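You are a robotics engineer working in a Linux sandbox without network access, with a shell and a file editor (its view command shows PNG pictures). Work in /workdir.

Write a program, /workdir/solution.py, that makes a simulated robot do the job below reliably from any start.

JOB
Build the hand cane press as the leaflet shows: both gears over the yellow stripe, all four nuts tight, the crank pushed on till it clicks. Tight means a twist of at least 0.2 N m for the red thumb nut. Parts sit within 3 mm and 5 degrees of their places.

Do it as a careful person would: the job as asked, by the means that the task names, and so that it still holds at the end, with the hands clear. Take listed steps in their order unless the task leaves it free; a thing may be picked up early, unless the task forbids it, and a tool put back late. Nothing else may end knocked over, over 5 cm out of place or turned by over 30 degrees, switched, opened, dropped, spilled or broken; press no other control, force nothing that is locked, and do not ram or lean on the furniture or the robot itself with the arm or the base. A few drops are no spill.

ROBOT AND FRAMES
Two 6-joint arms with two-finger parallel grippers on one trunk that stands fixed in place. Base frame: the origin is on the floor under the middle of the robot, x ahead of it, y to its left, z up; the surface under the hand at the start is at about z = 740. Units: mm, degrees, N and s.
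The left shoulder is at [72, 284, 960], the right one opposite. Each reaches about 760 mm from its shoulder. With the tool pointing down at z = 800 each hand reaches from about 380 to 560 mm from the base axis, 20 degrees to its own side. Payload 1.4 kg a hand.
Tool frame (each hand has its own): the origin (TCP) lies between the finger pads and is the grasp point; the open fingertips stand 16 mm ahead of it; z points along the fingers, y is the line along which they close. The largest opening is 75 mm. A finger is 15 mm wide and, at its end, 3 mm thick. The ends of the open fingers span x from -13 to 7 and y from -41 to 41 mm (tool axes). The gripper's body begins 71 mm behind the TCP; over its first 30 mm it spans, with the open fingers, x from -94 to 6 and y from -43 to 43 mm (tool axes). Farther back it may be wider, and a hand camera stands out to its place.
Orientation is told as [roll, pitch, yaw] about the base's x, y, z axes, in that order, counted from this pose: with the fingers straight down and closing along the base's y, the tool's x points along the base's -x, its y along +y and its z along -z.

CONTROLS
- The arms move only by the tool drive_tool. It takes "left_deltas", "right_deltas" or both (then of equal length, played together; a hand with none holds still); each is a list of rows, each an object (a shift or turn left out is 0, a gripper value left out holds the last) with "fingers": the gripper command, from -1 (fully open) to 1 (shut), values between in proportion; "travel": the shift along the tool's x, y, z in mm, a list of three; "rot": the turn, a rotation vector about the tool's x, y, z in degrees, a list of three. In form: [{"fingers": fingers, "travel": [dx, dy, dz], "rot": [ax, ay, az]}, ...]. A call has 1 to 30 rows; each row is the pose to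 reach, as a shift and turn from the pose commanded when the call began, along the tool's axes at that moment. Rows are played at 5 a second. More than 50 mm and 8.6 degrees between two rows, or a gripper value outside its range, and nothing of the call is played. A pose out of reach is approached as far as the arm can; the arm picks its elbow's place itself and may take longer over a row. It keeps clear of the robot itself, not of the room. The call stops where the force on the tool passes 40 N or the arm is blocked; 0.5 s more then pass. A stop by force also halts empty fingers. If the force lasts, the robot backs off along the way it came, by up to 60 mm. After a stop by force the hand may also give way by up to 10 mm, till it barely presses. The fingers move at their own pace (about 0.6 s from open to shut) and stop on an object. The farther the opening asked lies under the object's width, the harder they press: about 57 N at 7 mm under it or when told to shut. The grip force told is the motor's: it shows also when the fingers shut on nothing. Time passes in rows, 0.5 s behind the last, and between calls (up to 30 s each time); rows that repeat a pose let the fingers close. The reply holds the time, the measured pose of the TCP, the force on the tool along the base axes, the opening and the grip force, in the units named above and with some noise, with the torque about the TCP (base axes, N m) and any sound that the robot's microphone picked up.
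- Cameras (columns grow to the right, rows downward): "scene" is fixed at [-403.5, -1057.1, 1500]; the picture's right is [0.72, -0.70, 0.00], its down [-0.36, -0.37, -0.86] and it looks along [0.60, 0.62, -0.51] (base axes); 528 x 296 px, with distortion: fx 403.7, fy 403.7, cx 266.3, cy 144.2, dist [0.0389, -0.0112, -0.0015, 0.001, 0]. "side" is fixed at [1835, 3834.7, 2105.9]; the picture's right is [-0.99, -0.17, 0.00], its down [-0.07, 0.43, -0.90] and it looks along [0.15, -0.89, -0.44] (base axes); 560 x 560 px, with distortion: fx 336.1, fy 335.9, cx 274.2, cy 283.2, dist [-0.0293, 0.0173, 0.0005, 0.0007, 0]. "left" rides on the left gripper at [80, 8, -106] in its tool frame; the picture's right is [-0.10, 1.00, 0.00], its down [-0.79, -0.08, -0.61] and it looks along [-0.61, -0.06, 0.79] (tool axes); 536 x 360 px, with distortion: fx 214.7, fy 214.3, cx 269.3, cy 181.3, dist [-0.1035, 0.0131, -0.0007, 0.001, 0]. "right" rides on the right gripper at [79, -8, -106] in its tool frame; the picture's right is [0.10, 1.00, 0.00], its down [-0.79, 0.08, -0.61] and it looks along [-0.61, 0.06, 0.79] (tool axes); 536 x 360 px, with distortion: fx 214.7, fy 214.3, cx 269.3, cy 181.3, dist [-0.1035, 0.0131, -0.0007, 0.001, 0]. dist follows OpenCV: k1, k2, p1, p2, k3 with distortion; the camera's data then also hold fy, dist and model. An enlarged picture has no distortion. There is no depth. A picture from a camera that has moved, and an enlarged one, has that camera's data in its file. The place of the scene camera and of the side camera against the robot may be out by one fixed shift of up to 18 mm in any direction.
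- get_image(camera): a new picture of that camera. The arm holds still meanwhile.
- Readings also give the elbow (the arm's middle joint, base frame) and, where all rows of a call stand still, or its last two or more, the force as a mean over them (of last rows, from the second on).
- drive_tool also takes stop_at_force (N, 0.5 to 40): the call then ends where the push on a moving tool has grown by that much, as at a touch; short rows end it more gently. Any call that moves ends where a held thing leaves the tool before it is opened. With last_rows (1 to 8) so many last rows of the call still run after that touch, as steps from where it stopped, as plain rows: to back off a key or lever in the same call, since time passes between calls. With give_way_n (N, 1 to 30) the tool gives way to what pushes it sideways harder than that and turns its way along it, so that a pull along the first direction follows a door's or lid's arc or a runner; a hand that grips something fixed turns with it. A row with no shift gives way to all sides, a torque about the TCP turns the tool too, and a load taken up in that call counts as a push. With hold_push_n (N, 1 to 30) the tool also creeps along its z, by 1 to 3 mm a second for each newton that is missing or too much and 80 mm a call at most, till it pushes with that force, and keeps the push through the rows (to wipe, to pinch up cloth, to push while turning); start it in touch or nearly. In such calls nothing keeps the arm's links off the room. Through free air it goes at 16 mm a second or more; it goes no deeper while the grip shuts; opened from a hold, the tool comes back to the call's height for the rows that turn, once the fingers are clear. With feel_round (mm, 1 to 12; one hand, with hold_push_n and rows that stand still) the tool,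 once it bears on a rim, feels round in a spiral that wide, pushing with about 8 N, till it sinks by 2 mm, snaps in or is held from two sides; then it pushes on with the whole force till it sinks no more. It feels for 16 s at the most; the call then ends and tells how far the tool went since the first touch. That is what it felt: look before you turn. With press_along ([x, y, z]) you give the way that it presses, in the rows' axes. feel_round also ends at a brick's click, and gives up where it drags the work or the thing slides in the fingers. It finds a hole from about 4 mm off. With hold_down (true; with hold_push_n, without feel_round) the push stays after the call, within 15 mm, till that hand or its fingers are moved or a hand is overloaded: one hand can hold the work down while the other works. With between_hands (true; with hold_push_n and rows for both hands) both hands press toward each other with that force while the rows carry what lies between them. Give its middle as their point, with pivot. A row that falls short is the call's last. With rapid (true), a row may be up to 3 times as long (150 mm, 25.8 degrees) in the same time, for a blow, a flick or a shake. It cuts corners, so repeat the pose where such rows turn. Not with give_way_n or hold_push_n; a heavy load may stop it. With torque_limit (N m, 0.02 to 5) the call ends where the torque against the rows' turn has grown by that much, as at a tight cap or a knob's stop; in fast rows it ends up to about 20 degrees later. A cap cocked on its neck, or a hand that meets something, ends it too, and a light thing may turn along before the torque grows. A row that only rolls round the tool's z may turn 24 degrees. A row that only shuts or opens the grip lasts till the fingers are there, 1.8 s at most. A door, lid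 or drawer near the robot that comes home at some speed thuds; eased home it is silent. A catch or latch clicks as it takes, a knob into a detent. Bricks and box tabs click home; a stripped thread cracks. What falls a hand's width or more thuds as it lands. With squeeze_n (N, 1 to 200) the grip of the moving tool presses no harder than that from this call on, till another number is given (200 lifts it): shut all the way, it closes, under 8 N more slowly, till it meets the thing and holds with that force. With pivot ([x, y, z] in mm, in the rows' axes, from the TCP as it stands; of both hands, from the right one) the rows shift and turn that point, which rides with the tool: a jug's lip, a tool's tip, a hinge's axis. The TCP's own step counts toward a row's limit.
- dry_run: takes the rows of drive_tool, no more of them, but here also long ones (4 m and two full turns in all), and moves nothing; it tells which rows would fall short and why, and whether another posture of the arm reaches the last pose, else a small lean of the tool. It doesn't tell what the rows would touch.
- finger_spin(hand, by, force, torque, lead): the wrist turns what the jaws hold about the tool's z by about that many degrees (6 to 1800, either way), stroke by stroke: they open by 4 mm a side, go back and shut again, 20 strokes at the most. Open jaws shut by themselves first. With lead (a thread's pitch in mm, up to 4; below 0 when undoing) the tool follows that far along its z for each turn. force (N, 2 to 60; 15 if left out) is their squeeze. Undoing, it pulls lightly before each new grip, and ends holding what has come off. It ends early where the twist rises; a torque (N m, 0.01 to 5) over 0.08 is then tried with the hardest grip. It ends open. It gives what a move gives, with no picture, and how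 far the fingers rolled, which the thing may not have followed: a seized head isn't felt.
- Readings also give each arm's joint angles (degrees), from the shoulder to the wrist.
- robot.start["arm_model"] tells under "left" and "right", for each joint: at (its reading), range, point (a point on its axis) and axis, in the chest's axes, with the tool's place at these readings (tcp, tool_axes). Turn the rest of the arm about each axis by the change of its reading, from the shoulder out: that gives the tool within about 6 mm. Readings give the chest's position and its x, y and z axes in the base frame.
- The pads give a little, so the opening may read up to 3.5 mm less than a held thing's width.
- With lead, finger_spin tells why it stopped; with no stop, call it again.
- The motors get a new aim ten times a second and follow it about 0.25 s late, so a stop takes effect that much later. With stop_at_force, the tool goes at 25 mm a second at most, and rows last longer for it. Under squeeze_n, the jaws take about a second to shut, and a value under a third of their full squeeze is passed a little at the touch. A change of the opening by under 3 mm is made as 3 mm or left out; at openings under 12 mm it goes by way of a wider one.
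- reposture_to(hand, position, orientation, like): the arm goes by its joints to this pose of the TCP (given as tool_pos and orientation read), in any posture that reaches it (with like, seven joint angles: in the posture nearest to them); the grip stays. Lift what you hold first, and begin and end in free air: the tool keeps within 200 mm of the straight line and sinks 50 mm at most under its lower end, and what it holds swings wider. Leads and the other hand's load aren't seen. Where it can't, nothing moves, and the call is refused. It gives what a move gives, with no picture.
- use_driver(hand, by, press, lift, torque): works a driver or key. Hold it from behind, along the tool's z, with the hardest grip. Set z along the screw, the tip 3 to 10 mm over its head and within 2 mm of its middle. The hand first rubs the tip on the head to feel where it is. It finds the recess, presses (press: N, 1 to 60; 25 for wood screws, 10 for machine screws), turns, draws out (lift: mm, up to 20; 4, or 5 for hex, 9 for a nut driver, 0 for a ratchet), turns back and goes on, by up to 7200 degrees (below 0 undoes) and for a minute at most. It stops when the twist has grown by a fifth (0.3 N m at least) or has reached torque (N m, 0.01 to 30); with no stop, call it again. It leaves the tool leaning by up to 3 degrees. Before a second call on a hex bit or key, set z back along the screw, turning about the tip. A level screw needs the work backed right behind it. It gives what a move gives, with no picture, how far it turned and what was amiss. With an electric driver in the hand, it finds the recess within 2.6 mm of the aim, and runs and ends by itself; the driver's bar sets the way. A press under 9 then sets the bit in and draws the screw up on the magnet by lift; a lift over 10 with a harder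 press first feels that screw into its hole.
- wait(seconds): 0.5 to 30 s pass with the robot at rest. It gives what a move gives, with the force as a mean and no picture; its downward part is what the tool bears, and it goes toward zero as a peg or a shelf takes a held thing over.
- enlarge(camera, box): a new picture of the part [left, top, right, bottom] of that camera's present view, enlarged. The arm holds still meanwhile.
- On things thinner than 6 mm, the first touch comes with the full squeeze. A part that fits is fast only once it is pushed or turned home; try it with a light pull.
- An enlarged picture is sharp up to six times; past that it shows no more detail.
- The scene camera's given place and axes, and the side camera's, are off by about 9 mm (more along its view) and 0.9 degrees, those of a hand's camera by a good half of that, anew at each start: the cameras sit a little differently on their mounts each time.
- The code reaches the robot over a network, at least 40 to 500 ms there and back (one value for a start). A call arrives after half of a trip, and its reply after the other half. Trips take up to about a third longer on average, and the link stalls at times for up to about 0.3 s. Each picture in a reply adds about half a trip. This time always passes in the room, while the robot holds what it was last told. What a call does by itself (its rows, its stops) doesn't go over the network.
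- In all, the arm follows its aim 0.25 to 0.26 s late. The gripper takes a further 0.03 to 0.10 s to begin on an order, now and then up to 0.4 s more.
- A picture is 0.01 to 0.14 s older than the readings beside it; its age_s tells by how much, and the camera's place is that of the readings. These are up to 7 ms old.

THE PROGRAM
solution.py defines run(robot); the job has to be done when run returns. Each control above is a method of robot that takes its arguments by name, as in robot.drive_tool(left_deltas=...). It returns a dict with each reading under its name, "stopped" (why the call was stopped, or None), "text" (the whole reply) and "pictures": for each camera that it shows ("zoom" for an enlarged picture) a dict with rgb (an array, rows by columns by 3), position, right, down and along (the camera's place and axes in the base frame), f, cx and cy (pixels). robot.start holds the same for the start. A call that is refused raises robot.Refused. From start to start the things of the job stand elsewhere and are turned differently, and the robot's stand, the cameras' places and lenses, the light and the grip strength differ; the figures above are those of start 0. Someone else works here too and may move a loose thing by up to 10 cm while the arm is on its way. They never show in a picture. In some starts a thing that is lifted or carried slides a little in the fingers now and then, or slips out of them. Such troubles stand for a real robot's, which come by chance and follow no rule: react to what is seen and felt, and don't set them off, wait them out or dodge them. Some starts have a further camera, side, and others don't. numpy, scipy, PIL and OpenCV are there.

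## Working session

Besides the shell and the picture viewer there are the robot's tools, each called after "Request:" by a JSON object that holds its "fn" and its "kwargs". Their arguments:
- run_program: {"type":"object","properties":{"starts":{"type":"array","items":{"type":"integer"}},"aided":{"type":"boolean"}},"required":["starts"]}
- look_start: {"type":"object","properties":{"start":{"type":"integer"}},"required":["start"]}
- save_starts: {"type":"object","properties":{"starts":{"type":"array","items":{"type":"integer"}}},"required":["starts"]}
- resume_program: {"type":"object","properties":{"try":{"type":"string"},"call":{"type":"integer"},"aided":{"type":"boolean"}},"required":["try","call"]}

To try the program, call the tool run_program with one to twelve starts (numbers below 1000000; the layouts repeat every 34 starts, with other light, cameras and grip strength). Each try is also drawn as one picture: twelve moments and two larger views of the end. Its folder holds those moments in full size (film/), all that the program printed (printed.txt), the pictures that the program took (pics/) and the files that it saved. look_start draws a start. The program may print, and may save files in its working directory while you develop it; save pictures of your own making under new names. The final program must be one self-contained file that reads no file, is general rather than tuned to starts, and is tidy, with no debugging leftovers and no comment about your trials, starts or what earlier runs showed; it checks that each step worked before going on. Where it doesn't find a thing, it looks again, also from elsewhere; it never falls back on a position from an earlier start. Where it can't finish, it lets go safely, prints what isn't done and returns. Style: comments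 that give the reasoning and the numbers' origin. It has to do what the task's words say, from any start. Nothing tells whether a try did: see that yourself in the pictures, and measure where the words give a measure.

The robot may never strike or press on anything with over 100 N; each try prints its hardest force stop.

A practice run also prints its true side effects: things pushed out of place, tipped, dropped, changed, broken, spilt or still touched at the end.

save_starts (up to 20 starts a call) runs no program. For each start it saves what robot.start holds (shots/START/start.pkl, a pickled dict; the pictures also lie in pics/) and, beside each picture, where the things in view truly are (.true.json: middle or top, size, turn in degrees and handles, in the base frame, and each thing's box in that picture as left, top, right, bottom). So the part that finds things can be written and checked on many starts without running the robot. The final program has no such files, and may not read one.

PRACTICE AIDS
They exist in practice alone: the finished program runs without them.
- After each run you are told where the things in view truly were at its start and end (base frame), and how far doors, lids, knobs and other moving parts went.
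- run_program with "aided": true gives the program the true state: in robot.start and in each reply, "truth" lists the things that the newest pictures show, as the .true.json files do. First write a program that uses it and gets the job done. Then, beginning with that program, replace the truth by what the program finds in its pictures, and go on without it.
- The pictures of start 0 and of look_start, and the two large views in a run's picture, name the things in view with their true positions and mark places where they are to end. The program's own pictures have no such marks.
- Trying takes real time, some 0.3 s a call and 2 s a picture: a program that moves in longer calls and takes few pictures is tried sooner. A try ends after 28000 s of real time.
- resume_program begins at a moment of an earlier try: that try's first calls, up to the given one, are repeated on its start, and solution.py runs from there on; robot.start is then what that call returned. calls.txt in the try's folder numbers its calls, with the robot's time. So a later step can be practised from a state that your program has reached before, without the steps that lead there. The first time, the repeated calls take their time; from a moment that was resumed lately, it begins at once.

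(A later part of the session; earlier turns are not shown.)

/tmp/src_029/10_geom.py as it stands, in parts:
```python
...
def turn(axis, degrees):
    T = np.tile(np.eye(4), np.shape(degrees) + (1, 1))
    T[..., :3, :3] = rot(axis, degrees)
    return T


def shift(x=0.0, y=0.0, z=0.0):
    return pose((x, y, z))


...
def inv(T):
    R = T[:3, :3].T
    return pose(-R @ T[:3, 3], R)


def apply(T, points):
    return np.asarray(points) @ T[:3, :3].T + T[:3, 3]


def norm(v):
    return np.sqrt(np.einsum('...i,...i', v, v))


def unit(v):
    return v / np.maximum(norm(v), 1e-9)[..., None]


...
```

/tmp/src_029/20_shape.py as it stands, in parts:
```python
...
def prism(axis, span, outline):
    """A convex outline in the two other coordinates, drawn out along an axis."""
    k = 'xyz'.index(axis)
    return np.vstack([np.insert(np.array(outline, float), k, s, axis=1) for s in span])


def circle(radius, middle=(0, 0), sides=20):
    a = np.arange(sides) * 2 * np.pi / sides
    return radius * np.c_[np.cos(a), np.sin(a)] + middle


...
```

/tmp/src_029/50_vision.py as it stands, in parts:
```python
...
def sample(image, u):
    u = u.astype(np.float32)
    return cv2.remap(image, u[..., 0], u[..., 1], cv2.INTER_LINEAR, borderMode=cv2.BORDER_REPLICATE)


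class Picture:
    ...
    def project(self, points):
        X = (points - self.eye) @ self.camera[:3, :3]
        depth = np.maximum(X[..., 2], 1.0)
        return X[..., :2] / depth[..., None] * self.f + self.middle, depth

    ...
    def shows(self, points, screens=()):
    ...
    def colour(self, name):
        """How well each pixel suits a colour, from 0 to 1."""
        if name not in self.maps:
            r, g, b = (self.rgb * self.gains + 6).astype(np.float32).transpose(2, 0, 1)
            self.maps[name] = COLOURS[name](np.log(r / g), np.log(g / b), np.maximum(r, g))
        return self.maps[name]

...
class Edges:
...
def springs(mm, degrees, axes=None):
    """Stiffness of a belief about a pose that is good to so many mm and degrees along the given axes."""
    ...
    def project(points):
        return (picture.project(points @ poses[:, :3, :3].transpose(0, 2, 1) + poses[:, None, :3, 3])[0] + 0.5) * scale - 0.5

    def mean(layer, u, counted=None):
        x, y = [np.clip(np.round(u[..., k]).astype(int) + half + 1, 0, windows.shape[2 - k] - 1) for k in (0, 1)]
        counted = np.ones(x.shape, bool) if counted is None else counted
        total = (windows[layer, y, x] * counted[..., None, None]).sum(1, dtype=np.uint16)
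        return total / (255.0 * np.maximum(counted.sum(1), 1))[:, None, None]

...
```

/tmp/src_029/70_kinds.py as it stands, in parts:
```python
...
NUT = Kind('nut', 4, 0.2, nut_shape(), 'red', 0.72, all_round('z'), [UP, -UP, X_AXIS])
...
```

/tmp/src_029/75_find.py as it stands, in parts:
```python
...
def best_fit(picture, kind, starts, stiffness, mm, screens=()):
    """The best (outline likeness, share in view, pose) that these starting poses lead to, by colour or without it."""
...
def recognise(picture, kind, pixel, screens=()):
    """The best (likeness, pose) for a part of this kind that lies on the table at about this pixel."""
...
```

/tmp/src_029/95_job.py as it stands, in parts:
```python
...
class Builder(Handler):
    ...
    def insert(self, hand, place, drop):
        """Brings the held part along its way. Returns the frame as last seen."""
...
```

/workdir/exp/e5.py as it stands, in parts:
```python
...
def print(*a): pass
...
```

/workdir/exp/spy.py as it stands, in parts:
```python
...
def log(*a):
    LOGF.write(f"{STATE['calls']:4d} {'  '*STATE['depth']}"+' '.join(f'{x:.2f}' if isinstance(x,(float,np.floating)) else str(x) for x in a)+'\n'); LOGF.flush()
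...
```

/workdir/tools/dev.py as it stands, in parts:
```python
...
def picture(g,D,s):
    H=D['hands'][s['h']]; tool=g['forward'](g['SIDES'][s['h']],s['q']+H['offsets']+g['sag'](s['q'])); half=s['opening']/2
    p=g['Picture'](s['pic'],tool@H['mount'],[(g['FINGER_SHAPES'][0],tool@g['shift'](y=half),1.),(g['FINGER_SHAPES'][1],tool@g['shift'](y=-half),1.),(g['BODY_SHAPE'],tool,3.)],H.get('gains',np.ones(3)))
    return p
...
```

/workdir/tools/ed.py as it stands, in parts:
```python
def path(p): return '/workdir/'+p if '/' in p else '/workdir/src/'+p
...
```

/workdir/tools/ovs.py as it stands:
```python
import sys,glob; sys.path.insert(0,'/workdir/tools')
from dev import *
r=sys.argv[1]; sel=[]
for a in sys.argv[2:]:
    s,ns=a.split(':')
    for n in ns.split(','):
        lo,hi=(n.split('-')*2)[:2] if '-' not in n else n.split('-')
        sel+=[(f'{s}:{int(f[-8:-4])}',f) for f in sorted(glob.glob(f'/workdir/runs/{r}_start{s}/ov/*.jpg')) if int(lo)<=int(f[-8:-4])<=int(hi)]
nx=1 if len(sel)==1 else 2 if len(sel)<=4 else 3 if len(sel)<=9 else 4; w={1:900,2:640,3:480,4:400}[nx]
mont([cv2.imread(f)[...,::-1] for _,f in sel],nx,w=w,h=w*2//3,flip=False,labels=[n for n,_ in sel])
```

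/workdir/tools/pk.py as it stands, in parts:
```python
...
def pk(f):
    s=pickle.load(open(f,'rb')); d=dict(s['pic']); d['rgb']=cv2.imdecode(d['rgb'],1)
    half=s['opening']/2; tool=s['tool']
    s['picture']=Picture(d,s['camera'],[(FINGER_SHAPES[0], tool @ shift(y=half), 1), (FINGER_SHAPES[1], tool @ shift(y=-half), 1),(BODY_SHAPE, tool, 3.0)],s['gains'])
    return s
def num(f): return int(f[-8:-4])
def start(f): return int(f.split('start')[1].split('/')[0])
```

View /workdir/view/a.png

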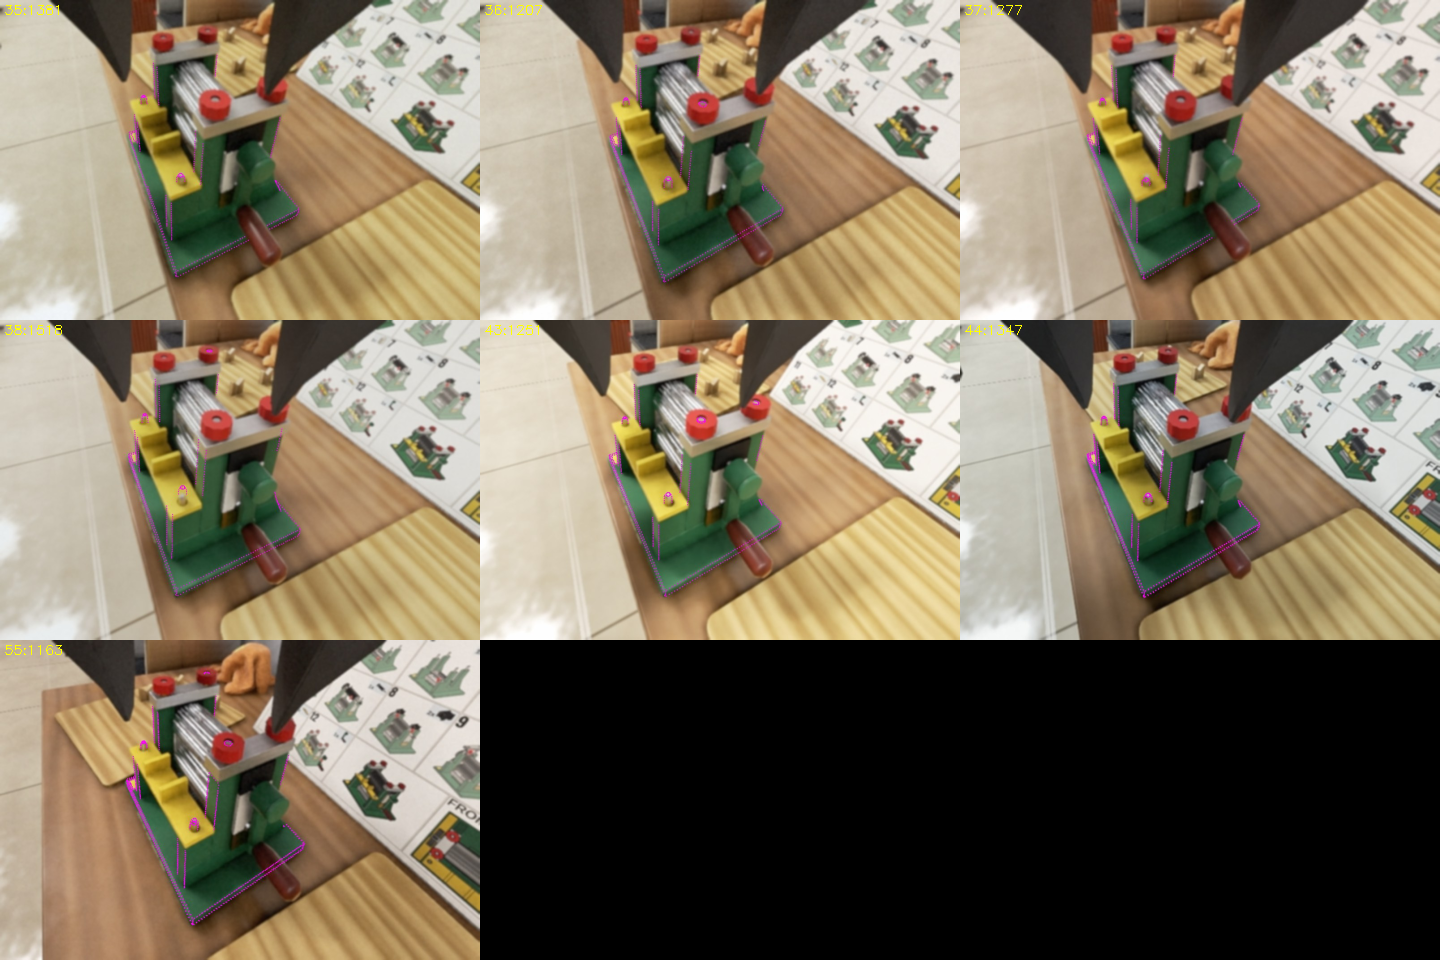

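```bash
cd /workdir; cat tools/lg.sh; grep -n "CHECKPOINT\|MISHAP" runs/029_start38/log.txt | cut -c1-110 | tail -32
```

```text
#!/bin/bash
# lg.sh RUN from to [grep -v pattern] [width]
awk -v a=$2 -v b=$3 '$1>=a && $1<=b' /workdir/runs/$1/log.txt | grep -vE "${4:-@@@}" | sed 's/  */ /g; s/\[ /[/g; s/ \]/]/g' | cut -c1-${5:-150}
115:  52 CHECKPOINT survey call 52 t 82.20 cpu 31.70 rss 359 01:47:02
210: 105 CHECKPOINT near call 105 t 192.00 cpu 35.85 rss 592 01:48:58
334: 168 CHECKPOINT s0_0 call 168 t 295.00 cpu 38.49 rss 592 01:51:10
432: 213 CHECKPOINT s1_0 call 213 t 362.80 cpu 39.53 rss 592 01:52:29
503: 240 CHECKPOINT s2_0 call 240 t 404.00 cpu 41.51 rss 592 01:53:25
570: 268 CHECKPOINT s2_1 call 268 t 446.10 cpu 42.80 rss 592 01:54:31
866: 382 CHECKPOINT s3_0 call 382 t 625.50 cpu 48.82 rss 592 01:59:51
940: 419 CHECKPOINT s4_0 call 419 t 683.50 cpu 50.70 rss 592 02:01:19
1215: 549 CHECKPOINT s4_1 call 549 t 884.90 cpu 54.82 rss 592 02:08:14
1321: 585 CHECKPOINT s5_0 call 585 t 942.20 cpu 57.57 rss 592 02:09:52
1439: 630 CHECKPOINT s6_0 call 630 t 1012.80 cpu 60.18 rss 592 02:11:43
1504: 656 CHECKPOINT s6_1 call 656 t 1053.50 cpu 61.16 rss 592 02:12:48
1582: 691 CHECKPOINT s7_0 call 691 t 1104.70 cpu 62.15 rss 592 02:14:09
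1672: 728 CHECKPOINT s7_1 call 728 t 1160.70 cpu 63.98 rss 592 02:15:46
1857: 844 CHECKPOINT s8_0 call 844 t 1380.30 cpu 67.61 rss 592 02:22:18
2140:1029 CHECKPOINT s8_1 call 1029 t 1706.10 cpu 72.16 rss 592 02:32:49
2328:1143 CHECKPOINT s8_2 call 1143 t 1934.70 cpu 75.31 rss 592 02:40:22
2456:1191     MISHAP the fingers missed the nut on its stud
2748:1377 CHECKPOINT s8_3 call 1377 t 2337.00 cpu 84.25 rss 592 02:52:08
2816:1404 CHECKPOINT s9_0 call 1404 t 2382.60 cpu 85.31 rss 592 02:53:11
2921:1457       MISHAP the crank did not click
3059:1514 CHECKPOINT s10_0 call 1514 t 2565.90 cpu 93.81 rss 592 02:58:22
```

```bash
cd /workdir; cat src/50_vision.py; cat tools/off.py tools/hold_test.py
```

```text
# ----------------------------------------------------------------------------
# Pictures, and fitting a shape's edges to them
# ----------------------------------------------------------------------------
def ramp(value, zero, one):
    return np.clip((value - zero) / (one - zero), 0, 1)


# Each camera's gains are set so that the table top shows as TABLE_RGB. Colours are then told by
# x = log(red / green), y = log(green / blue) and brightness v; wood has x 0.1 to 0.4, y 0.25 to 0.65.
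TABLE_RGB = np.array([160.0, 117, 80])
COLOURS = {
    'green': lambda x, y, v: ramp(x, -0.1, -0.3) * ramp(y, 0.0, 0.15),
    'red': lambda x, y, v: ramp(x - 0.3 * y, 0.5, 0.75),
    'brass': lambda x, y, v: ramp(y, 0.62, 0.8) * ramp(x, 0.1, 0.2) * ramp(x, 1.0, 0.8),
    'yellow': lambda x, y, v: ramp(y, 0.62, 0.8) * ramp(x - 0.1 * y, 0.18, 0.08),
    'grey': lambda x, y, v: ramp(np.abs(y), 0.28, 0.16) * ramp(np.abs(x), 0.25, 0.15),
    'white': lambda x, y, v: COLOURS['grey'](x, y, v) * ramp(v, 80, 130),
    'dark': lambda x, y, v: ramp(v, 90, 65) * ramp(y, 0.75, 0.6) * ramp(np.abs(x - 0.2), 0.5, 0.35),
    'grey or dark': lambda x, y, v: np.maximum(COLOURS['grey'](x, y, v), COLOURS['dark'](x, y, v)),
    'green or red': lambda x, y, v: np.maximum(COLOURS['green'](x, y, v), COLOURS['red'](x, y, v)),
    'wood': lambda x, y, v: ramp(np.abs(y - 0.46), 0.28, 0.2) * ramp(np.abs(x - 0.27), 0.26, 0.2) * ramp(v, 55, 75),
    'board': lambda x, y, v: COLOURS['wood'](x, y, v) * ramp(y - 1.8 * x, -0.04, 0.04),
}


def camera_pose(data):
    u, _, v = np.linalg.svd(np.array([data['right'], data['down'], data['along']]).T)
    return pose(data['position'], u @ v)


def sample(image, u):
    u = u.astype(np.float32)
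    return cv2.remap(image, u[..., 0], u[..., 1], cv2.INTER_LINEAR, borderMode=cv2.BORDER_REPLICATE)


class Picture:
    """An enlarged (so undistorted) picture. camera: its best known pose; screens: what hides the view."""

    def __init__(self, data, camera, screens, gains):
        self.camera, self.eye, self.screens, self.gains = camera, camera[:3, 3], list(screens), gains
        self.f, self.middle = data['f'], np.array([data['cx'], data['cy']])
        self.rgb = cv2.GaussianBlur(data['rgb'].astype(np.float32), (0, 0), 0.9)
        self.size = np.array(self.rgb.shape[1::-1])
        self.gx = cv2.Sobel(self.rgb, cv2.CV_32F, 1, 0, ksize=3, scale=1 / 8)
        self.gy = cv2.Sobel(self.rgb, cv2.CV_32F, 0, 1, ksize=3, scale=1 / 8)
        self.maps = {}

    def project(self, points):
        X = (points - self.eye) @ self.camera[:3, :3]
        depth = np.maximum(X[..., 2], 1.0)
        return X[..., :2] / depth[..., None] * self.f + self.middle, depth

    def scale(self, point):
        """Pixels to the mm at a point."""
        return self.f / self.project(point)[1]

    def ray(self, u):
        x = (np.asarray(u) - self.middle) / self.f
        return np.concatenate([x, np.ones_like(x[..., :1])], -1) @ self.camera[:3, :3].T

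    def on_level(self, u, z):
        ray = self.ray(u)
        return self.eye + ray * ((z - self.eye[2]) / np.minimum(ray[..., 2], -0.02))[..., None]

    def inside(self, u, margin=2):
        return np.all((u >= margin) & (u <= self.size - 1 - margin), axis=-1)

    def shows(self, points, screens=()):
        u, depth = self.project(points)
        seen = self.inside(u) & (depth > 20)
        screens = [*self.screens, *screens]
        if screens and seen.any():
            # Only a screen whose ball comes near the bundle of rays needs the full test.
            middle = points[seen].mean(0)
            ray, balls = middle - self.eye, np.array([T[:3, :3] @ shape.middle + T[:3, 3] for shape, T, _ in screens])
            apart = norm(self.eye + np.clip((balls - self.eye) @ ray / (ray @ ray), 0, 1)[:, None] * ray - balls)
            for (shape, T, grown), room in zip(screens, apart - norm(points[seen] - middle).max()):
                if room < shape.radius + 3:
                    back = inv(T)
                    seen[seen] = ~shape.hides(apply(back, points[seen]), apply(back, self.eye), grown)
        return seen

    def colour(self, name):
        """How well each pixel suits a colour, from 0 to 1."""
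        if name not in self.maps:
            r, g, b = (self.rgb * self.gains + 6).astype(np.float32).transpose(2, 0, 1)
            self.maps[name] = COLOURS[name](np.log(r / g), np.log(g / b), np.maximum(r, g))
        return self.maps[name]

    def shrunk(self, image, scale):
        return cv2.resize(image, None, fx=scale, fy=scale, interpolation=cv2.INTER_AREA)

    def ridges(self, scale):
        """Edge strength in 8 directions, shrunk and smeared so that a rough guess still meets it."""
        if scale in self.maps:
            return self.maps[scale]
        fine = min(1.0, 3 * scale)
        rgb = self.shrunk(self.rgb, fine)
        gx, gy = [cv2.Sobel(rgb, cv2.CV_32F, *d, ksize=3, scale=1 / 8) / (rgb + 25) for d in ((1, 0), (0, 1))]
        xx, xy, yy = (gx * gx).sum(2), (gx * gy).sum(2), (gy * gy).sum(2)
        maps, size = [], self.shrunk(self.rgb, scale).shape[1::-1]
        for a in np.arange(8) * np.pi / 8:
            along = np.maximum(float(np.cos(a) ** 2) * xx + float(np.sin(2 * a)) * xy + float(np.sin(a) ** 2) * yy, 0)
            e = np.maximum(np.sqrt(along) - 1.5 * np.sqrt(np.maximum(xx + yy - along, 0)), 0)
            e = cv2.dilate((e / (e + 0.04)).astype(np.float32), np.ones((5, 5)))
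            maps.append(cv2.resize(e, size, interpolation=cv2.INTER_AREA))
        return self.maps.setdefault(scale, np.array(maps))


class Edges:
    """A shape's edge samples that a picture should show, with the picture's edges near each."""

    def __init__(self, picture, shape, T, reach, colour=None, screens=(), most=400):
        k, outline = shape.seen_edges(apply(inv(T), picture.eye), most)
        X = apply(T, shape.points[k])
        u, depth = picture.project(X)
        tangent = picture.project(X + 0.1 * shape.tangents[k] @ T[:3, :3].T)[0] - u
        keep = picture.shows(X, screens) & (norm(tangent) * depth / picture.f > 0.025)
        self.share = keep.mean() if len(k) else 0.0
        self.index, self.outline, self.X, self.u, depth, tangent = [a[keep] for a in (k, outline, X, u, depth, unit(tangent))]
        self.count = len(self.index)
        if not self.count:
            return
        n = np.c_[tangent[:, 1], -tangent[:, 0]]
        out = picture.project(self.X + 0.1 * (shape.n1 + shape.n2)[self.index] @ T[:3, :3].T)[0] - self.u
        self.n = n * np.where(np.sum(out * n, axis=1) < 0, -1, 1)[:, None]
        x = (self.u - picture.middle) / picture.f
        # Pixels along the normal for each mm and degree that the shape is nudged.
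        J = (np.c_[self.n, -np.sum(self.n * x, axis=1)] * (picture.f / depth)[:, None]) @ picture.camera[:3, :3].T
        self.J = np.c_[J, np.radians(np.cross(self.X - T[:3, 3], J))]
        # A shiny part shows its own colour only on faces that look up.
        normals = np.stack([shape.n1[self.index], shape.n2[self.index]]) @ T[:3, :3].T
        tinted = np.any((np.sum(normals * (picture.eye - self.X), axis=-1) > 0) & (normals[..., 2] > 0.5), axis=0)
        self._search(picture, reach, colour, shape.plain[self.index] & (tinted | (not shape.shiny)), shape.shiny)

    def _search(self, picture, reach, colour, plain, shiny):
        steps = np.arange(-reach - 1, reach + 2)
        n = self.n[:, None].astype(np.float32)
        grid = self.u[:, None] + steps[:, None] * n
        gx, gy = sample(picture.gx, grid), sample(picture.gy, grid)
        along, across = gx * n[..., :1] + gy * n[..., 1:], gx * n[..., 1:] - gy * n[..., :1]
        # The place of an edge comes from the plain gradient, its weight from the contrast.
        size = norm(along)
        a, b, c = size[:, :-2], size[:, 1:-1], size[:, 2:]
        peak = (b >= a) & (b > c)
        offset = steps[1:-1] + np.where(peak, 0.5 * (a - c) / np.minimum(a - 2 * b + c, -1e-6), 0)
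        level = sample(picture.rgb, grid) + 25
        e = np.maximum(norm(along / level) - 1.2 * norm(across / level) - 0.004, 0)[:, 1:-1] * peak
        weight = e / (e + 0.04)
        if colour:
            inner, outer = [sample(picture.colour(colour), grid[:, 1:-1] + s * n) for s in (-3, 3)]
            suits = np.where(self.outline[:, None], inner * (1 - 0.5 * outer), (np.maximum if shiny else np.minimum)(inner, outer))
            weight = weight * np.where(plain[:, None], 0.1 + 0.9 * suits, 1)
        best = np.argsort(-weight, axis=1)[:, :4]
        self.offset, self.weight = np.take_along_axis(offset, best, 1), np.take_along_axis(weight, best, 1)

    def solve(self, widths, stiffness, pull):
        """The nudge that best lays the samples on edges, each choosing softly among its candidates."""
        step = np.zeros(6)
        for width in widths:
            p = self.weight * np.exp(-0.5 * ((self.offset - (self.J @ step)[:, None]) / width) ** 2)
            total = p.sum(1)
            self.met = total / (total + 0.1)
            self.aim = (p * self.offset).sum(1) / (total + 1e-9)
            self.trust = 0.2 * self.met / width ** 2      # neighbouring samples err alike: one in five counts
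            self.information = (self.J.T * self.trust) @ self.J
            step = np.linalg.solve(self.information + stiffness, (self.J.T * self.trust) @ self.aim + stiffness @ pull)
        return step


def springs(mm, degrees, axes=None):
    """Stiffness of a belief about a pose that is good to so many mm and degrees along the given axes."""
    K = np.diag(1 / np.r_[np.broadcast_to(mm, 3), np.broadcast_to(degrees, 3)] ** 2.0)
    if axes is None:
        return K
    R = np.kron(np.eye(2), axes)
    return R @ K @ R.T


def fit(picture, shape, T, stiffness, reaches, colour=None, screens=(), belief=None, most=400):
    """Refines pose T. Returns it with the share of its visible edges that were met, and those edges."""
    belief = T if belief is None else belief
    for reach in reaches:
        edges = Edges(picture, shape, T, reach, colour, screens, most)
        if edges.count < 20:
            return T, 0.0, edges
        T = nudge(T, edges.solve(np.geomspace(reach / 2, max(reach / 5, 0.9), 4), stiffness, gap(T, belief)))
    return T, edges.met.mean(), edges


def guesses(picture, shape, colour, poses, window, count, grain=0.1):
    """Slides each pose over the picture by up to window radii; returns the best few that differ.

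    The score adds edges met and the part's colour inside its outline, less that colour just outside.
    """
    middles = poses[:, :3, :3] @ shape.middle + poses[:, :3, 3]
    radius = shape.radius * picture.f / max(np.median(picture.project(middles)[1]), 60)
    scale = min(1.0, 1.25 ** -round(np.log(grain * radius) / np.log(1.25)))      # in steps, so that the maps are shared
    half = int(np.ceil(window * radius * scale))
    tint = picture.shrunk(picture.colour(colour), scale)
    maps = np.concatenate([picture.ridges(scale), tint[None]])
    maps = np.pad((maps * 255).astype(np.uint8), ((0, 0), (2 * half + 1,) * 2, (2 * half + 1,) * 2), constant_values=40)
    windows = np.lib.stride_tricks.sliding_window_view(maps, (2 * half + 1,) * 2, axis=(1, 2))

    def project(points):
        return (picture.project(points @ poses[:, :3, :3].transpose(0, 2, 1) + poses[:, None, :3, 3])[0] + 0.5) * scale - 0.5

    def mean(layer, u, counted=None):
        x, y = [np.clip(np.round(u[..., k]).astype(int) + half + 1, 0, windows.shape[2 - k] - 1) for k in (0, 1)]
        counted = np.ones(x.shape, bool) if counted is None else counted
        total = (windows[layer, y, x] * counted[..., None, None]).sum(1, dtype=np.uint16)
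        return total / (255.0 * np.maximum(counted.sum(1), 1))[:, None, None]

    views = [shape.view(d) for d in np.einsum('nji,nj->ni', poses[:, :3, :3], picture.eye - middles)]
    edge, rim, skin = [np.array(a) for a in zip(*views)]
    u = project(shape.points[edge])
    t = project(shape.points[edge] + shape.tangents[edge]) - u
    score = mean(np.round(np.arctan2(-t[..., 0], t[..., 1]) * 8 / np.pi).astype(int) % 8, u)
    u = project(shape.points[rim])
    out = unit(project(shape.points[rim] + shape.n1[rim] + shape.n2[rim]) - u)
    inner = mean(8, project(shape.skin[skin]), shape.coloured(skin, poses[:, 2, :3]))
    score += 0.4 * (inner + (inner if shape.shiny else mean(8, u - out)) - mean(8, u + 1.5 * out))
    score = score.reshape(len(poses), -1)
    found = []
    for i in np.argsort(-score.max(1))[:20 * count]:
        slid = np.array(np.divmod(score[i].argmax(), 2 * half + 1))[::-1] - half
        T = poses[i].copy()
        T[:3, 3] += picture.camera[:3, :2] @ slid * picture.project(middles[i])[1] / (scale * picture.f)
        if all(norm(apply(T, shape.probes) - apply(other, shape.probes)).max() > 0.3 * shape.radius for other in found):
            found.append(T)
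        if len(found) == count:
            break
    return found


# offline: load sources + spy's restore
import sys; sys.path.insert(0,'/workdir/tools')
from dev import *
def offline(g):
    load_src('99',g); os.makedirs('/tmp/off',exist_ok=True); os.chdir('/tmp/off'); exec(open('/workdir/exp/spy.py').read(),g)
import sys; sys.path.insert(0,'/workdir/tools')
from pk import *
import pk as M
class H(Hand):
    def __init__(s): pass
    tool=property(lambda s:s.s['tool']); opening=property(lambda s:s.s['opening'])
    def look(s,*a): return s.s['picture']
SC=[]; _b=M.best_fit
def b(*a,**k):
    r=_b(*a,**k); SC.append(r[0]); return r
M.best_fit=b
class W:
    S=[]
    def screens(s,*a): return s.S
job=Handler.__new__(Handler); job.world=W()
for r in sys.argv[2:]:
    d=f'/workdir/runs/{r}'; eps=[]
    for l in open(d+'/log.txt'):
        w=l.split()
        if len(w)>2 and w[1]=='take' and w[2]!='->': eps.append([])
        if len(w)>2 and w[1]=='check_hold' and w[2]!='->' and eps: eps[-1].append(int(w[0])+1)
    for ep in eps:
        if not ep: continue
        h=H(); out=[]; old=[]
        for k,n in enumerate(ep[:7]):
            h.s=pk(f'{d}/ov/{n:04d}.pkl')
            if k==0:
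                if sys.argv[1]!='all' and sys.argv[1] not in h.s['kind']: break
                h.held=h.s['held']; h.part=Part(K[h.s['kind']],None); h0=h.held
            job.world.S=[]
            if os.path.exists(f'{d}/ov/{n-1:04d}.pkl') and k:
                p=pk(f'{d}/ov/{n-1:04d}.pkl')
                if p['where']=='sight':
                    p['picture'].screens.append((h.part.kind.shape,p['tool']@h.held,1.5))
                    job.world.S=[(FRAME,fit(p['picture'],FRAME,p['press'],springs(5,.8),(14,9,6,4,3),'green',most=700)[0],1.)]
            SC.clear(); before=h.held; ok=job.check_hold(h,None,3 if k==0 else 1); g=gap(before,h.held)
            if k==0: h0=h.held
            if os.environ.get('SHOW') and f"{r[9:]}:{ep[0]}:{k}" in os.environ['SHOW'].split():
                pic=h.s['picture']; im=(255*np.clip(pic.rgb/255,0,1)**0.8).astype(np.uint8); S=h.part.kind.shape
                for T,c in ((h.tool@before,(255,0,255)),(h.tool@h.held,(255,255,0))):
                    kk,_=S.seen_edges(apply(inv(T),pic.eye)); X=apply(T,S.points[kk]); X=X[pic.shows(X,job.world.S)]
                    for a_,b_ in pic.project(X)[0].round().astype(int): cv2.circle(im,(int(a_),int(b_)),1,c,-1)
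                cv2.imwrite(f'/tmp/show_{r[9:]}_{ep[0]}_{k}.png',cv2.resize(im[::-1,::-1,::-1],(540,400)))
            out.append(f"{SC[0]:.2f}"+(f"/{max(SC[1:]):.2f}" if len(SC)>1 and max(SC[1:])>SC[0]+.05 else '')+('' if ok else 'X')+(f" d{norm(g[:3]):.1f},{norm(g[3:]):.0f}" if norm(g[:3])>1 or norm(g[3:])>2.5 else ''))
        else: print(r[9:],ep[0],h.part.kind.name[:5],' | '.join(out),'SUM',gap(h0,h.held).round(1).tolist(),flush=True)
```

```bash
cd /workdir; tools/lg.sh 029_start38 1143 1262 " fit |  *play |arch|glide|settle|sight" 130 | grep -v "^[0-9]* *\(grip\|right grip\|left grip\)" | head -90; cat tools/pk.py
```

```text
1143 screw_down -> None
1143 fit_one -> None
1143 TRUTH [444.0, 42.0] -88.00 short[-9,0,72]y-90t90 long-[7,0,126]y-90t90 juice[0,-1,28]y0t0 pulp[-1,-1,29]y0t0 brass[-64,0,59]y
1143 CHECKPOINT s8_2 call 1143 t 1934.70 cpu 75.31 rss 592 02:40:22
1143 empty_hands
1143 empty_hands -> None
1143 fit_one (nut>[64. 30. 175.],nut>[-64. 30. 175.],nut>[64. -30. 175.],nut>[-64. -30. 175.])
1143 put_in (nut>[-64. 30. 175.])
1143 fetch (nut>[-64. 30. 175.])
1143 move nut@[509.8 -372.8 753.2] .
1143 take nut@[509.8 -372.8 753.2] -1 .
1145 inspect right nut@[509.8 -372.8 753.2]
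1146 best crank 0.72 0.97 [-0.4 -0.7 -0.8 1.3 2.4 -1.2]
1147 best nut 0.79 1.00 [0.3 -0.8 -1.2 -3.1 -11.1 0.6]
1147 inspect -> True
1151 check_hold right
1152 best nut 0.74 0.60 [-0. -1. -0.3 0.7 -0.1 0.1]
1152 best nut 0.74 0.60 [1.1 4.9 6.5 -7.2 1.1 0.3]
1152 best nut 0.74 0.60 [0.5 1.5 3.3 -7.2 1.1 0.3]
1152 best nut 0.74 0.60 [0.1 -0.4 -0.8 0.7 -0.1 0.1]
1152 best nut 0.74 0.60 [0.7 3.9 -0.5 0.7 -0.1 0.1]
1152 best nut 0.74 0.60 [-0. -1. -0.3 0.7 -0.1 0.1]
1152 best nut 0.71 0.64 [-0.7 -5. 1.1 -1.4 -0.4 1.3]
1152 check_hold -> True
1152 take -> (35,12)
1152 put_down right T[413.6 -148.7 761.5]
1153 check_hold right
1154 best nut 0.77 0.60 [0. -0. -0.1 0.1 -0.1 0.1]
1154 best nut 0.72 0.62 [-0.4 0.5 0.8 -3.1 -4.5 -2.]
1154 best nut 0.77 0.60 [-2.1 0.9 3.5 -3.1 -7.3 0.1]
1154 best nut 0.77 0.60 [0.1 -0.1 -0.1 0.1 -0.1 0.1]
1154 best nut 0.78 0.60 [-4.5 2. -0.1 0.4 -0.3 0.1]
1154 best nut 0.78 0.60 [0.1 -0. -0.1 -0.1 -0. 0.1]
1154 best nut 0.78 0.60 [4.5 -2. 0.1 -0.1 -0.1 0.1]
1154 check_hold -> True
1156 let_go right
1158 let_go -> None
1159 put_down -> None
1159 move -> True
1159 take nut@[413.4 -148.4 761.5] 1 .
1161 inspect left nut@[413.4 -148.4 761.5]
1162 best nut 0.86 1.00 [1.9 -0.8 -0.9 0.1 0.1 -0.5]
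1162 inspect -> True
1166 check_hold left
1167 best nut 0.77 0.77 [1.6 -1.1 1.1 1.2 3.6 0.]
1167 best nut 0.77 0.77 [-2.7 0.8 -0.8 1.2 3.6 -0.]
1167 best nut 0.77 0.77 [1.6 -1.1 -0.4 1. 3.1 0.3]
1167 best nut 0.76 0.62 [-1.3 0.1 0.3 -3.8 -7.4 -0.6]
1167 best nut 0.77 0.78 [-1.6 0.1 -2.9 1.9 5.1 -1.1]
1167 best nut 0.77 0.77 [1.6 -1.1 1.1 1.2 3.6 0.]
1167 best nut 0.43 0.82 [-1.4 1.1 0.5 1.2 -2.6 -1.4]
1167 check_hold -> True
1167 take -> (57,0)
1167 fetch -> (left,nut>[-64. 30. 175.],0.00)
1167 insert left nut>[-64. 30. 175.] 0.00
1169 check_hold left T[439.4 33.6 743.8]
1170 best nut 0.84 0.79 [0.1 -0.1 0.6 -0.2 -0.3 0.5]
1170 check_hold -> True
1171 line_up left T[-64. 30. 193.5] T[439.4 33.6 743.8]
1172 check_hold left T[440. 33.8 744.9]
1173 best nut 0.83 0.79 [0. -0. -0.1 -0.3 -0. 0.4]
1173 check_hold -> True
1174 line_up -> T[440. 33.8 744.9]
1174 HELD line_up [-64.3 29.5 193.3] [-0.2 -0.1 -0.1] F [1.2 0.2 -1.2]
1174 advance left T[471.6 97.6 938.2] T[471.5 97.6 927.2]
1175 advance -> True
1175 insert -> T[440. 33.8 744.9]
1175 HELD insert [-64.2 29.6 183.] [0. -0.1 0.1] F [-3. 0. 1.]
1175 let_go left 3
1177 let_go -> None
1178 !! drive_tool None heard: thud
1178 put_in -> (left,nut>[-64. 30. 175.])
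1178 screw_down nut>[-64. 30. 175.]
1183 nut_height left nut>[-64. 30. 175.] T[439.7 31.5 742.6] (8.50,4.50,1)
1184 best nut 0.16 1.00 [0.1 -0.1 -7.4 -1.5 1.8 -0.6]
1184 nut_height -> None
1186 nut_height left nut>[-64. 30. 175.] T[441.2 33.1 742.1] (8.50)
1187 best nut 0.15 1.00 [1.2 -0.9 0.4 1.5 2.1 -0.2]
1187 nut_height -> None
1190 nut_height left nut>[-64. 30. 175.] T[441.2 33.1 742.1] (8.50,4.50,1)
1191 best nut 0.15 1.00 [-0.5 -0.2 0.2 1.3 -2.6 0.1]
1191 nut_height -> None
1191 undo nut>[-64. 30. 175.]
1191 undo -> nut@[-64. 30. 175.]
1191 MISHAP the fingers missed the nut on its stud
1194 empty_hands
1194 empty_hands -> None
1194 fit_one (nut>[64. 30. 175.],nut>[-64. 30. 175.],nut>[64. -30. 175.],nut>[-64. -30. 175.])
1194 put_in (nut>[-64. 30. 175.])
1194 fetch (nut>[-64. 30. 175.])
import sys; sys.path.insert(0,'/workdir/tools')
from dev import *
load_src('99',globals())
K={k.name:k for k in [*SOUGHT,LONG]}
def pk(f):
    s=pickle.load(open(f,'rb')); d=dict(s['pic']); d['rgb']=cv2.imdecode(d['rgb'],1)
    half=s['opening']/2; tool=s['tool']
    s['picture']=Picture(d,s['camera'],[(FINGER_SHAPES[0], tool @ shift(y=half), 1), (FINGER_SHAPES[1], tool @ shift(y=-half), 1),(BODY_SHAPE, tool, 3.0)],s['gains'])
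    return s
def num(f): return int(f[-8:-4])
def start(f): return int(f.split('start')[1].split('/')[0])
```

```bash
cd /workdir; grep -n "best nut\|recognise nut\|found nut\|take nut" runs/029_start38/log.txt | awk -F: '$1>1850 && $1<2700' | cut -c1-120 | awk '{k=$1; if(k!=p) print; p=k}' | grep -v "xx" | sed 's/  */ /g' | grep -B1 -A3 "take nut" | head -60; python3 tools/ovs.py 029 38:1147,1152,1154,1162,1167,1173
```

```text
1863: 844 take nut@[ 401.1 -267.6 756.1] -1 .
1866: 846 best nut 0.88 1.00 [-0.8 0.3 0.5 0.6 -0.1 0.1]
1867: 847 best nut 0.89 1.00 [-0.5 -0.8 0.8 0.9 0.2 0.3]
1875: 854 best nut 0.89 0.65 [ 0.3 0.3 1. -0.5 -0.2 14.4]
--
2117:1013 best nut 0.89 1.00 [-0.4 0.4 -0.4 0.3 0.2 -1.8]
2146:1029 take nut@[ 443.4 -331. 756. ] -1 .
2149:1031 best nut 0.89 1.00 [-0.2 -0.5 0.3 -1.4 -1.1 0.1]
2157:1036 best nut 0.88 0.59 [-1.1 3.5 -0. 0.2 1.8 15.7]
2167:1040 best nut 0.89 0.67 [ 0.1 0.1 -0.1 1.1 -1.1 14.8]
--
2306:1128 best nut 0.88 1.00 [-2.2 -1.5 0.5 1.5 -1.5 8.4]
2335:1143 take nut@[ 509.8 -372.8 753.2] -1 .
2340:1147 best nut 0.79 1.00 [ 0.3 -0.8 -1.2 -3.1 -11.1 0.6]
2348:1152 best nut 0.74 0.60 [-0. -1. -0.3 0.7 -0.1 0.1]
2349:1152 best nut 0.74 0.60 [ 1.1 4.9 6.5 -7.2 1.1 0.3]
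--
2366:1154 best nut 0.78 0.60 [ 4.5 -2. 0.1 -0.1 -0.1 0.1]
2376:1159 take nut@[ 413.4 -148.4 761.5] 1 .
2380:1162 best nut 0.86 1.00 [ 1.9 -0.8 -0.9 0.1 0.1 -0.5]
2388:1167 best nut 0.77 0.77 [ 1.6 -1.1 1.1 1.2 3.6 0. ]
2389:1167 best nut 0.77 0.77 [-2.7 0.8 -0.8 1.2 3.6 -0. ]
--
2500:1215 found nut [561.6 248.6 756.1] up [0.8 0.1 0.6]
2502:1215 take nut@[561.6 248.6 760.9] 1 .
2507:1219 best nut 0.60 0.78 [-0.8 -0.8 -1.4 13.9 -3.9 1.2]
2508:1219 recognise nut 0.77
2509:1219 best nut 0.84 1.00 [ 0. -0. 0.1 -0.9 -0.2 0.1]
```

View /workdir/view/a.png

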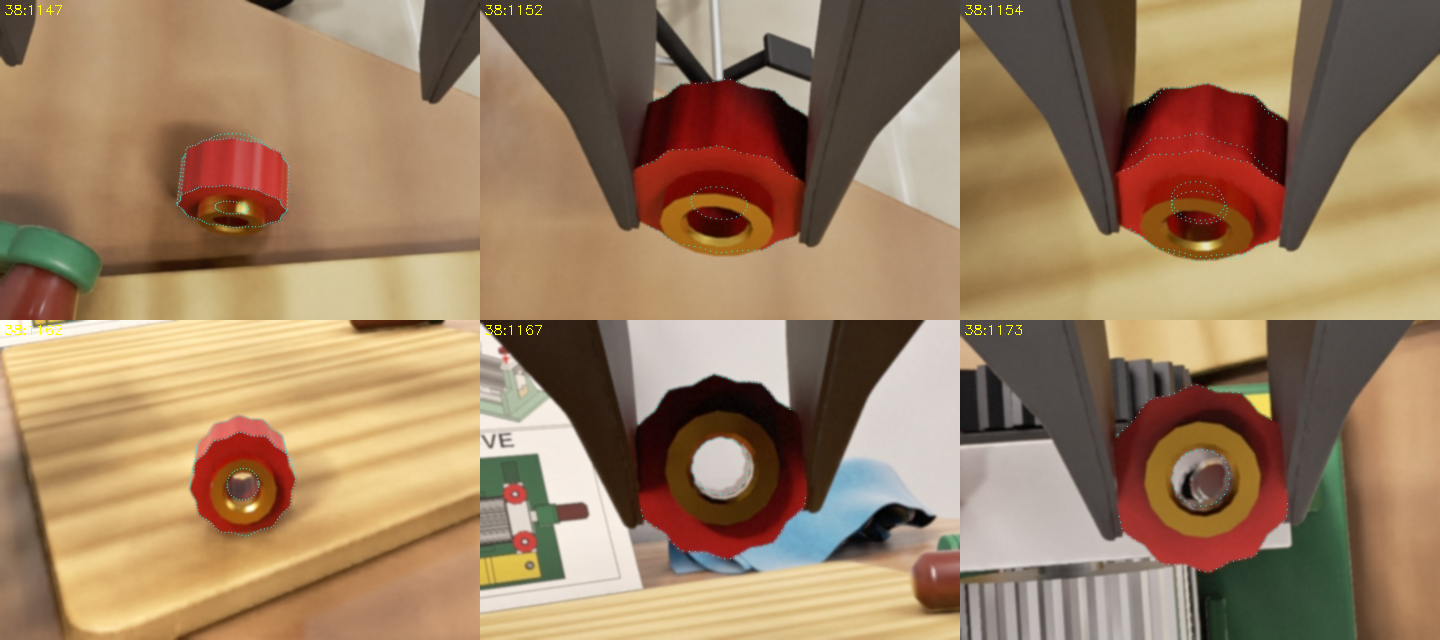

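```bash
cd /workdir; cat src/20_shape.py | sed -n 1,142p | grep -n "def \|class " ; cat > tools/boss_test.py <<'E'
import sys; sys.path.insert(0,'/workdir/tools')
from pk import *
def boss(picture,T,screens=()):
    over = T @ shift(z=4) @ turn('x', 180)
    cos = unit(apply(inv(T), picture.eye))[2]
    facing = T if cos < 0 else over
    ring = apply(facing, prism('z', [-8], circle(6.4, (0, 0), 24)))
    ring = ring[picture.shows(ring, screens)]
    if len(ring)<6: return cos,0,0,0,0,0
    u=picture.project(ring)[0][None]
    r,g,b=(sample(picture.rgb,u)[0]*picture.gains+6).T
    return cos,len(ring),sample(picture.colour('brass'),u).mean(),sample(picture.colour('red'),u).mean(),np.median(np.log(r/g)),np.median(np.log(g/b))
rows=[]
for d in sorted(glob.glob('/workdir/runs/029_start*')):
    L=open(d+'/log.txt').read().split('\n')
    for k,l in enumerate(L):
        w=l.split()
        if len(w)>3 and w[1]=='check_hold' and w[2]!='->':
            f=f'{d}/ov/{int(w[0])+1:04d}.pkl'
            if not os.path.exists(f) or 'best nut' not in L[k+1]: continue
            s=pk(f); T=s['tool']@s['held']
            sc,sh,T=best_fit(s['picture'],NUT,[T],springs((3,.7,3),4,s['tool'][:3,:3]),4)
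            rows.append(('H',start(f),num(f),sc,*boss(s['picture'],T)))
        if len(w)>3 and w[1]=='inspect' and w[3].startswith('nut'):
            m=k+1
            while 'inspect ->' not in L[m]: m+=1
            f=f'{d}/ov/{int(L[m].split()[0]):04d}.pkl'
            if not os.path.exists(f) or 'True' not in L[m]: continue
            s=pk(f); p=s['picture']; mid=np.array([float(x) for x in l.split('@[')[1].split(']')[0].split()])
            sc,T=recognise(p,NUT,p.project(mid)[0])
            if T is not None: rows.append(('I',start(f),num(f),sc,*boss(p,T)))
pickle.dump(rows,open('/tmp/boss.pkl','wb'))
print(len(rows))
A=np.array([r[3:] for r in rows])
for r in rows:
    if r[6]>0.08 or r[4]<0.3 : print(r[:3],np.round(r[3:],2).tolist())
E
time python3 tools/boss_test.py
```

```text
4:def box(x, y, z):
8:def prism(axis, span, outline):
14:def circle(radius, middle=(0, 0), sides=20):
19:def lathe(axis, profile, middle=(0, 0), sides=20):
24:def mirrored(pieces, axis):
29:class Shape:
35:    def __init__(self, pieces, marks=(), pitch=2.0, shiny=False):
61:    def _sample_edges(self, edges, pitch):
79:    def _sample_surface(self, faces, pitch):
89:    def distance(self, points):
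94:    def hides(self, points, eye, grown):
111:    def seen_edges(self, eye, most=None):
122:    def seen_skin(self, eye, most):
128:    def coloured(self, skin, up):
132:    def view(self, direction):
151
('H', 35, 1158) [0.89, 0.27, 24.0, 0.0, 0.0, 0.02, 0.0]
('H', 35, 1161) [0.89, 0.28, 24.0, 0.0, 0.0, 0.03, 0.0]
('H', 36, 859) [0.88, 0.28, 24.0, 0.0, 0.0, 0.02, 0.02]
('H', 36, 862) [0.87, 0.28, 24.0, 0.0, 0.0, 0.02, 0.02]
('H', 36, 871) [0.88, 0.28, 24.0, 0.0, 0.0, 0.02, 0.02]
('H', 36, 880) [0.87, 0.27, 24.0, 0.0, 0.0, 0.02, 0.02]
('I', 38, 1147) [0.68, -0.39, 24.0, 1.0, 0.0, 0.69, 1.43]
('I', 38, 1162) [0.64, -0.91, 24.0, 1.0, 0.0, 0.7, 1.53]
('H', 38, 1170) [0.85, 1.0, 24.0, 1.0, 0.0, 0.39, 1.13]
('H', 38, 1173) [0.84, 1.0, 24.0, 1.0, 0.0, 0.39, 1.12]
('I', 38, 1219) [0.77, 0.34, 24.0, 0.12, 0.39, 0.51, 0.66]
('I', 38, 1222) [0.67, -0.42, 24.0, 1.0, 0.0, 0.59, 1.35]
('H', 38, 1230) [0.85, -0.58, 24.0, 0.91, 0.0, 0.57, 1.36]
('H', 38, 1233) [0.83, -0.58, 24.0, 0.83, 0.0, 0.54, 1.29]
('H', 39, 1266) [0.89, 0.43, 24.0, 0.09, 0.06, 0.42, 0.14]
('I', 39, 1378) [0.67, -0.72, 24.0, 1.0, 0.0, 0.63, 1.72]
('I', 43, 1003) [0.73, -0.06, 24.0, 0.68, 0.0, 0.34, 0.87]
('H', 44, 1017) [0.86, 0.29, 24.0, 0.0, 0.0, 0.03, 0.02]
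('H', 44, 1020) [0.89, 0.29, 24.0, 0.0, 0.0, 0.17, 0.13]
('H', 44, 1027) [0.89, 0.29, 24.0, 0.0, 0.01, 0.26, 0.25]
('H', 44, 1036) [0.89, 0.28, 24.0, 0.0, 0.0, 0.08, 0.06]
real	0m15.153s
user	0m14.804s
sys	0m0.198s
```

```bash
cd /workdir; python3 - <<'E'
import glob,re,numpy as np
rows=[]
for d in sorted(glob.glob('runs/029_start*')):
    L=open(d+'/log.txt').read().split('\n'); ph='?'
    for k,l in enumerate(L):
        w=l.split()
        if len(w)>2 and w[1]=='fit_one' and w[2]!='->': ph=w[2][1:].split('>')[0]
        if len(w)>2 and w[1]=='sight' and w[2]!='->' and "fit ['frame']" in L[k+1]:
            x=L[k+1].split("['frame']")[1]; sc,n=x.split()[:2]; g=[float(v) for v in re.findall(r'-?\d+\.\d*',x.split('[')[1])]
            rows.append((d[-2:],int(w[0]),ph,float(sc),int(n),np.linalg.norm(g[:3]),abs(g[2]),float(w[-1]) if w[-1][0].isdigit() and ']' not in w[-1] else 5))
for ph in dict.fromkeys(r[2] for r in rows):
    R=np.array([r[3:] for r in rows if r[2]==ph]); print(ph,len(R),'score',np.percentile(R[:,0],[0,5,50]).round(2),'n',np.percentile(R[:,1],[0,5,50]),'d',np.percentile(R[R[:,4]<5,2],[50,90,100]).round(1),np.percentile(R[R[:,4]==5,2],[50,90,100]).round(1))
for r in rows:
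    if r[3]<0.55: print(r[:5],round(r[5],1),end='; ')
E
```

```text
pan 106 score [0.31 0.65 0.71] n [480. 518. 666.] d [1.3 2.5 5. ] [ 2.6  5.5 10.5]
strainer 54 score [0.21 0.63 0.72] n [514.  556.5 706.5] d [1.2 2.4 3.5] [2.  3.7 4.6]
brass 121 score [0.28 0.67 0.71] n [411. 480. 574.] d [1.3 2.2 3.3] [2.3 4.  8.1]
short 64 score [0.43 0.62 0.68] n [ 60.  100.2 395. ] d [1.4 2.4 2.8] [3.5 5.9 9.9]
white 91 score [0.6  0.63 0.69] n [265. 299. 379.] d [1.3 2.4 3.6] [2.5 3.6 9.6]
long 46 score [0.57 0.62 0.67] n [102.  133.5 352. ] d [1.6 2.2 3.9] [2.3 4.9 7.4]
black 65 score [0.61 0.64 0.69] n [249.  299.2 448. ] d [1.  1.6 1.9] [2.  3.3 3.8]
bridge 70 score [0.53 0.6  0.69] n [160.   176.95 310.  ] d [1.  2.  2.3] [2.3 3.2 3.8]
nut 621 score [0.09 0.47 0.69] n [ 29.  78. 287.] d [0.6 1.9 4.1] [ 3.4  6.9 12.7]
feed 63 score [0.45 0.53 0.73] n [138.  147.3 236. ] d [1.1 2.8 4. ] [4.7 5.8 8.7]
 66 score [0.55 0.61 0.69] n [ 61.   162.25 302.5 ] d [1.5 3.2 4.3] [2.4 4.6 7.7]
('36', 262, 'short', 0.48, 192) 3.5; ('36', 578, 'bridge', 0.53, 183) 2.0; ('38', 879, 'nut', 0.52, 68) 1.5; ('38', 1055, 'nut', 0.53, 284) 6.7; ('38', 1402, 'feed', 0.53, 297) 6.1; ('39', 408, 'pan', 0.34, 827) 10.3; ('39', 510, 'pan', 0.31, 957) 10.5; ('39', 535, 'strainer', 0.23, 759) 4.6; ('39', 572, 'strainer', 0.21, 784) 4.0; ('39', 585, 'brass', 0.28, 764) 8.1; ('39', 678, 'short', 0.43, 536) 9.9; ('39', 967, 'bridge', 0.53, 160) 3.5; ('39', 1288, 'nut', 0.46, 329) 12.7; ('39', 1417, 'nut', 0.18, 58) 2.1; ('39', 1432, 'nut', 0.13, 72) 2.5; ('39', 1447, 'nut', 0.11, 73) 3.5; ('39', 1462, 'nut', 0.16, 105) 4.1; ('39', 1477, 'nut', 0.09, 70) 1.6; ('39', 1492, 'nut', 0.14, 71) 1.8; ('39', 1507, 'nut', 0.13, 71) 2.1; ('39', 1527, 'feed', 0.45, 445) 8.7; ('39', 1741, 'feed', 0.51, 366) 5.4; ('39', 1771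, 'feed', 0.45, 224) 5.7; ('46', 641, 'nut', 0.47, 282) 1.6; ('46', 648, 'nut', 0.54, 255) 1.4; ('46', 660, 'nut', 0.34, 92) 3.7; ('46', 672, 'nut', 0.34, 67) 1.7; ('46', 684, 'nut', 0.29, 101) 3.5; ('46', 696, 'nut', 0.3, 73) 1.4; ('46', 708, 'nut', 0.32, 76) 2.0; ('46', 720, 'nut', 0.32, 86) 3.7; ('46', 732, 'nut', 0.34, 85) 3.5; ('46', 744, 'nut', 0.33, 96) 3.7; ('46', 756, 'nut', 0.34, 76) 3.2; ('46', 768, 'nut', 0.41, 92) 3.4; ('46', 780, 'nut', 0.34, 84) 2.3; ('46', 792, 'nut', 0.38, 92) 3.5; ('46', 804, 'nut', 0.41, 85) 4.0; ('46', 816, 'nut', 0.34, 90) 3.3; ('46', 840, 'nut', 0.43, 234) 5.7; ('46', 843, 'nut', 0.44, 251) 1.1; ('46', 855, 'nut', 0.34, 86) 3.5; ('46', 867, 'nut', 0.41, 121) 5.2; ('46', 879, 'nut', 0.34, 87) 3.6; ('46', 891, 'nut', 0.39, 82) 3.2; ('46', 903, 'nut', 0.37, 91) 3.4; ('46', 915, 'nut', 0.38, 93) 5.4; ('46', 927, 'nut', 0.3, 83) 2.9; 
```

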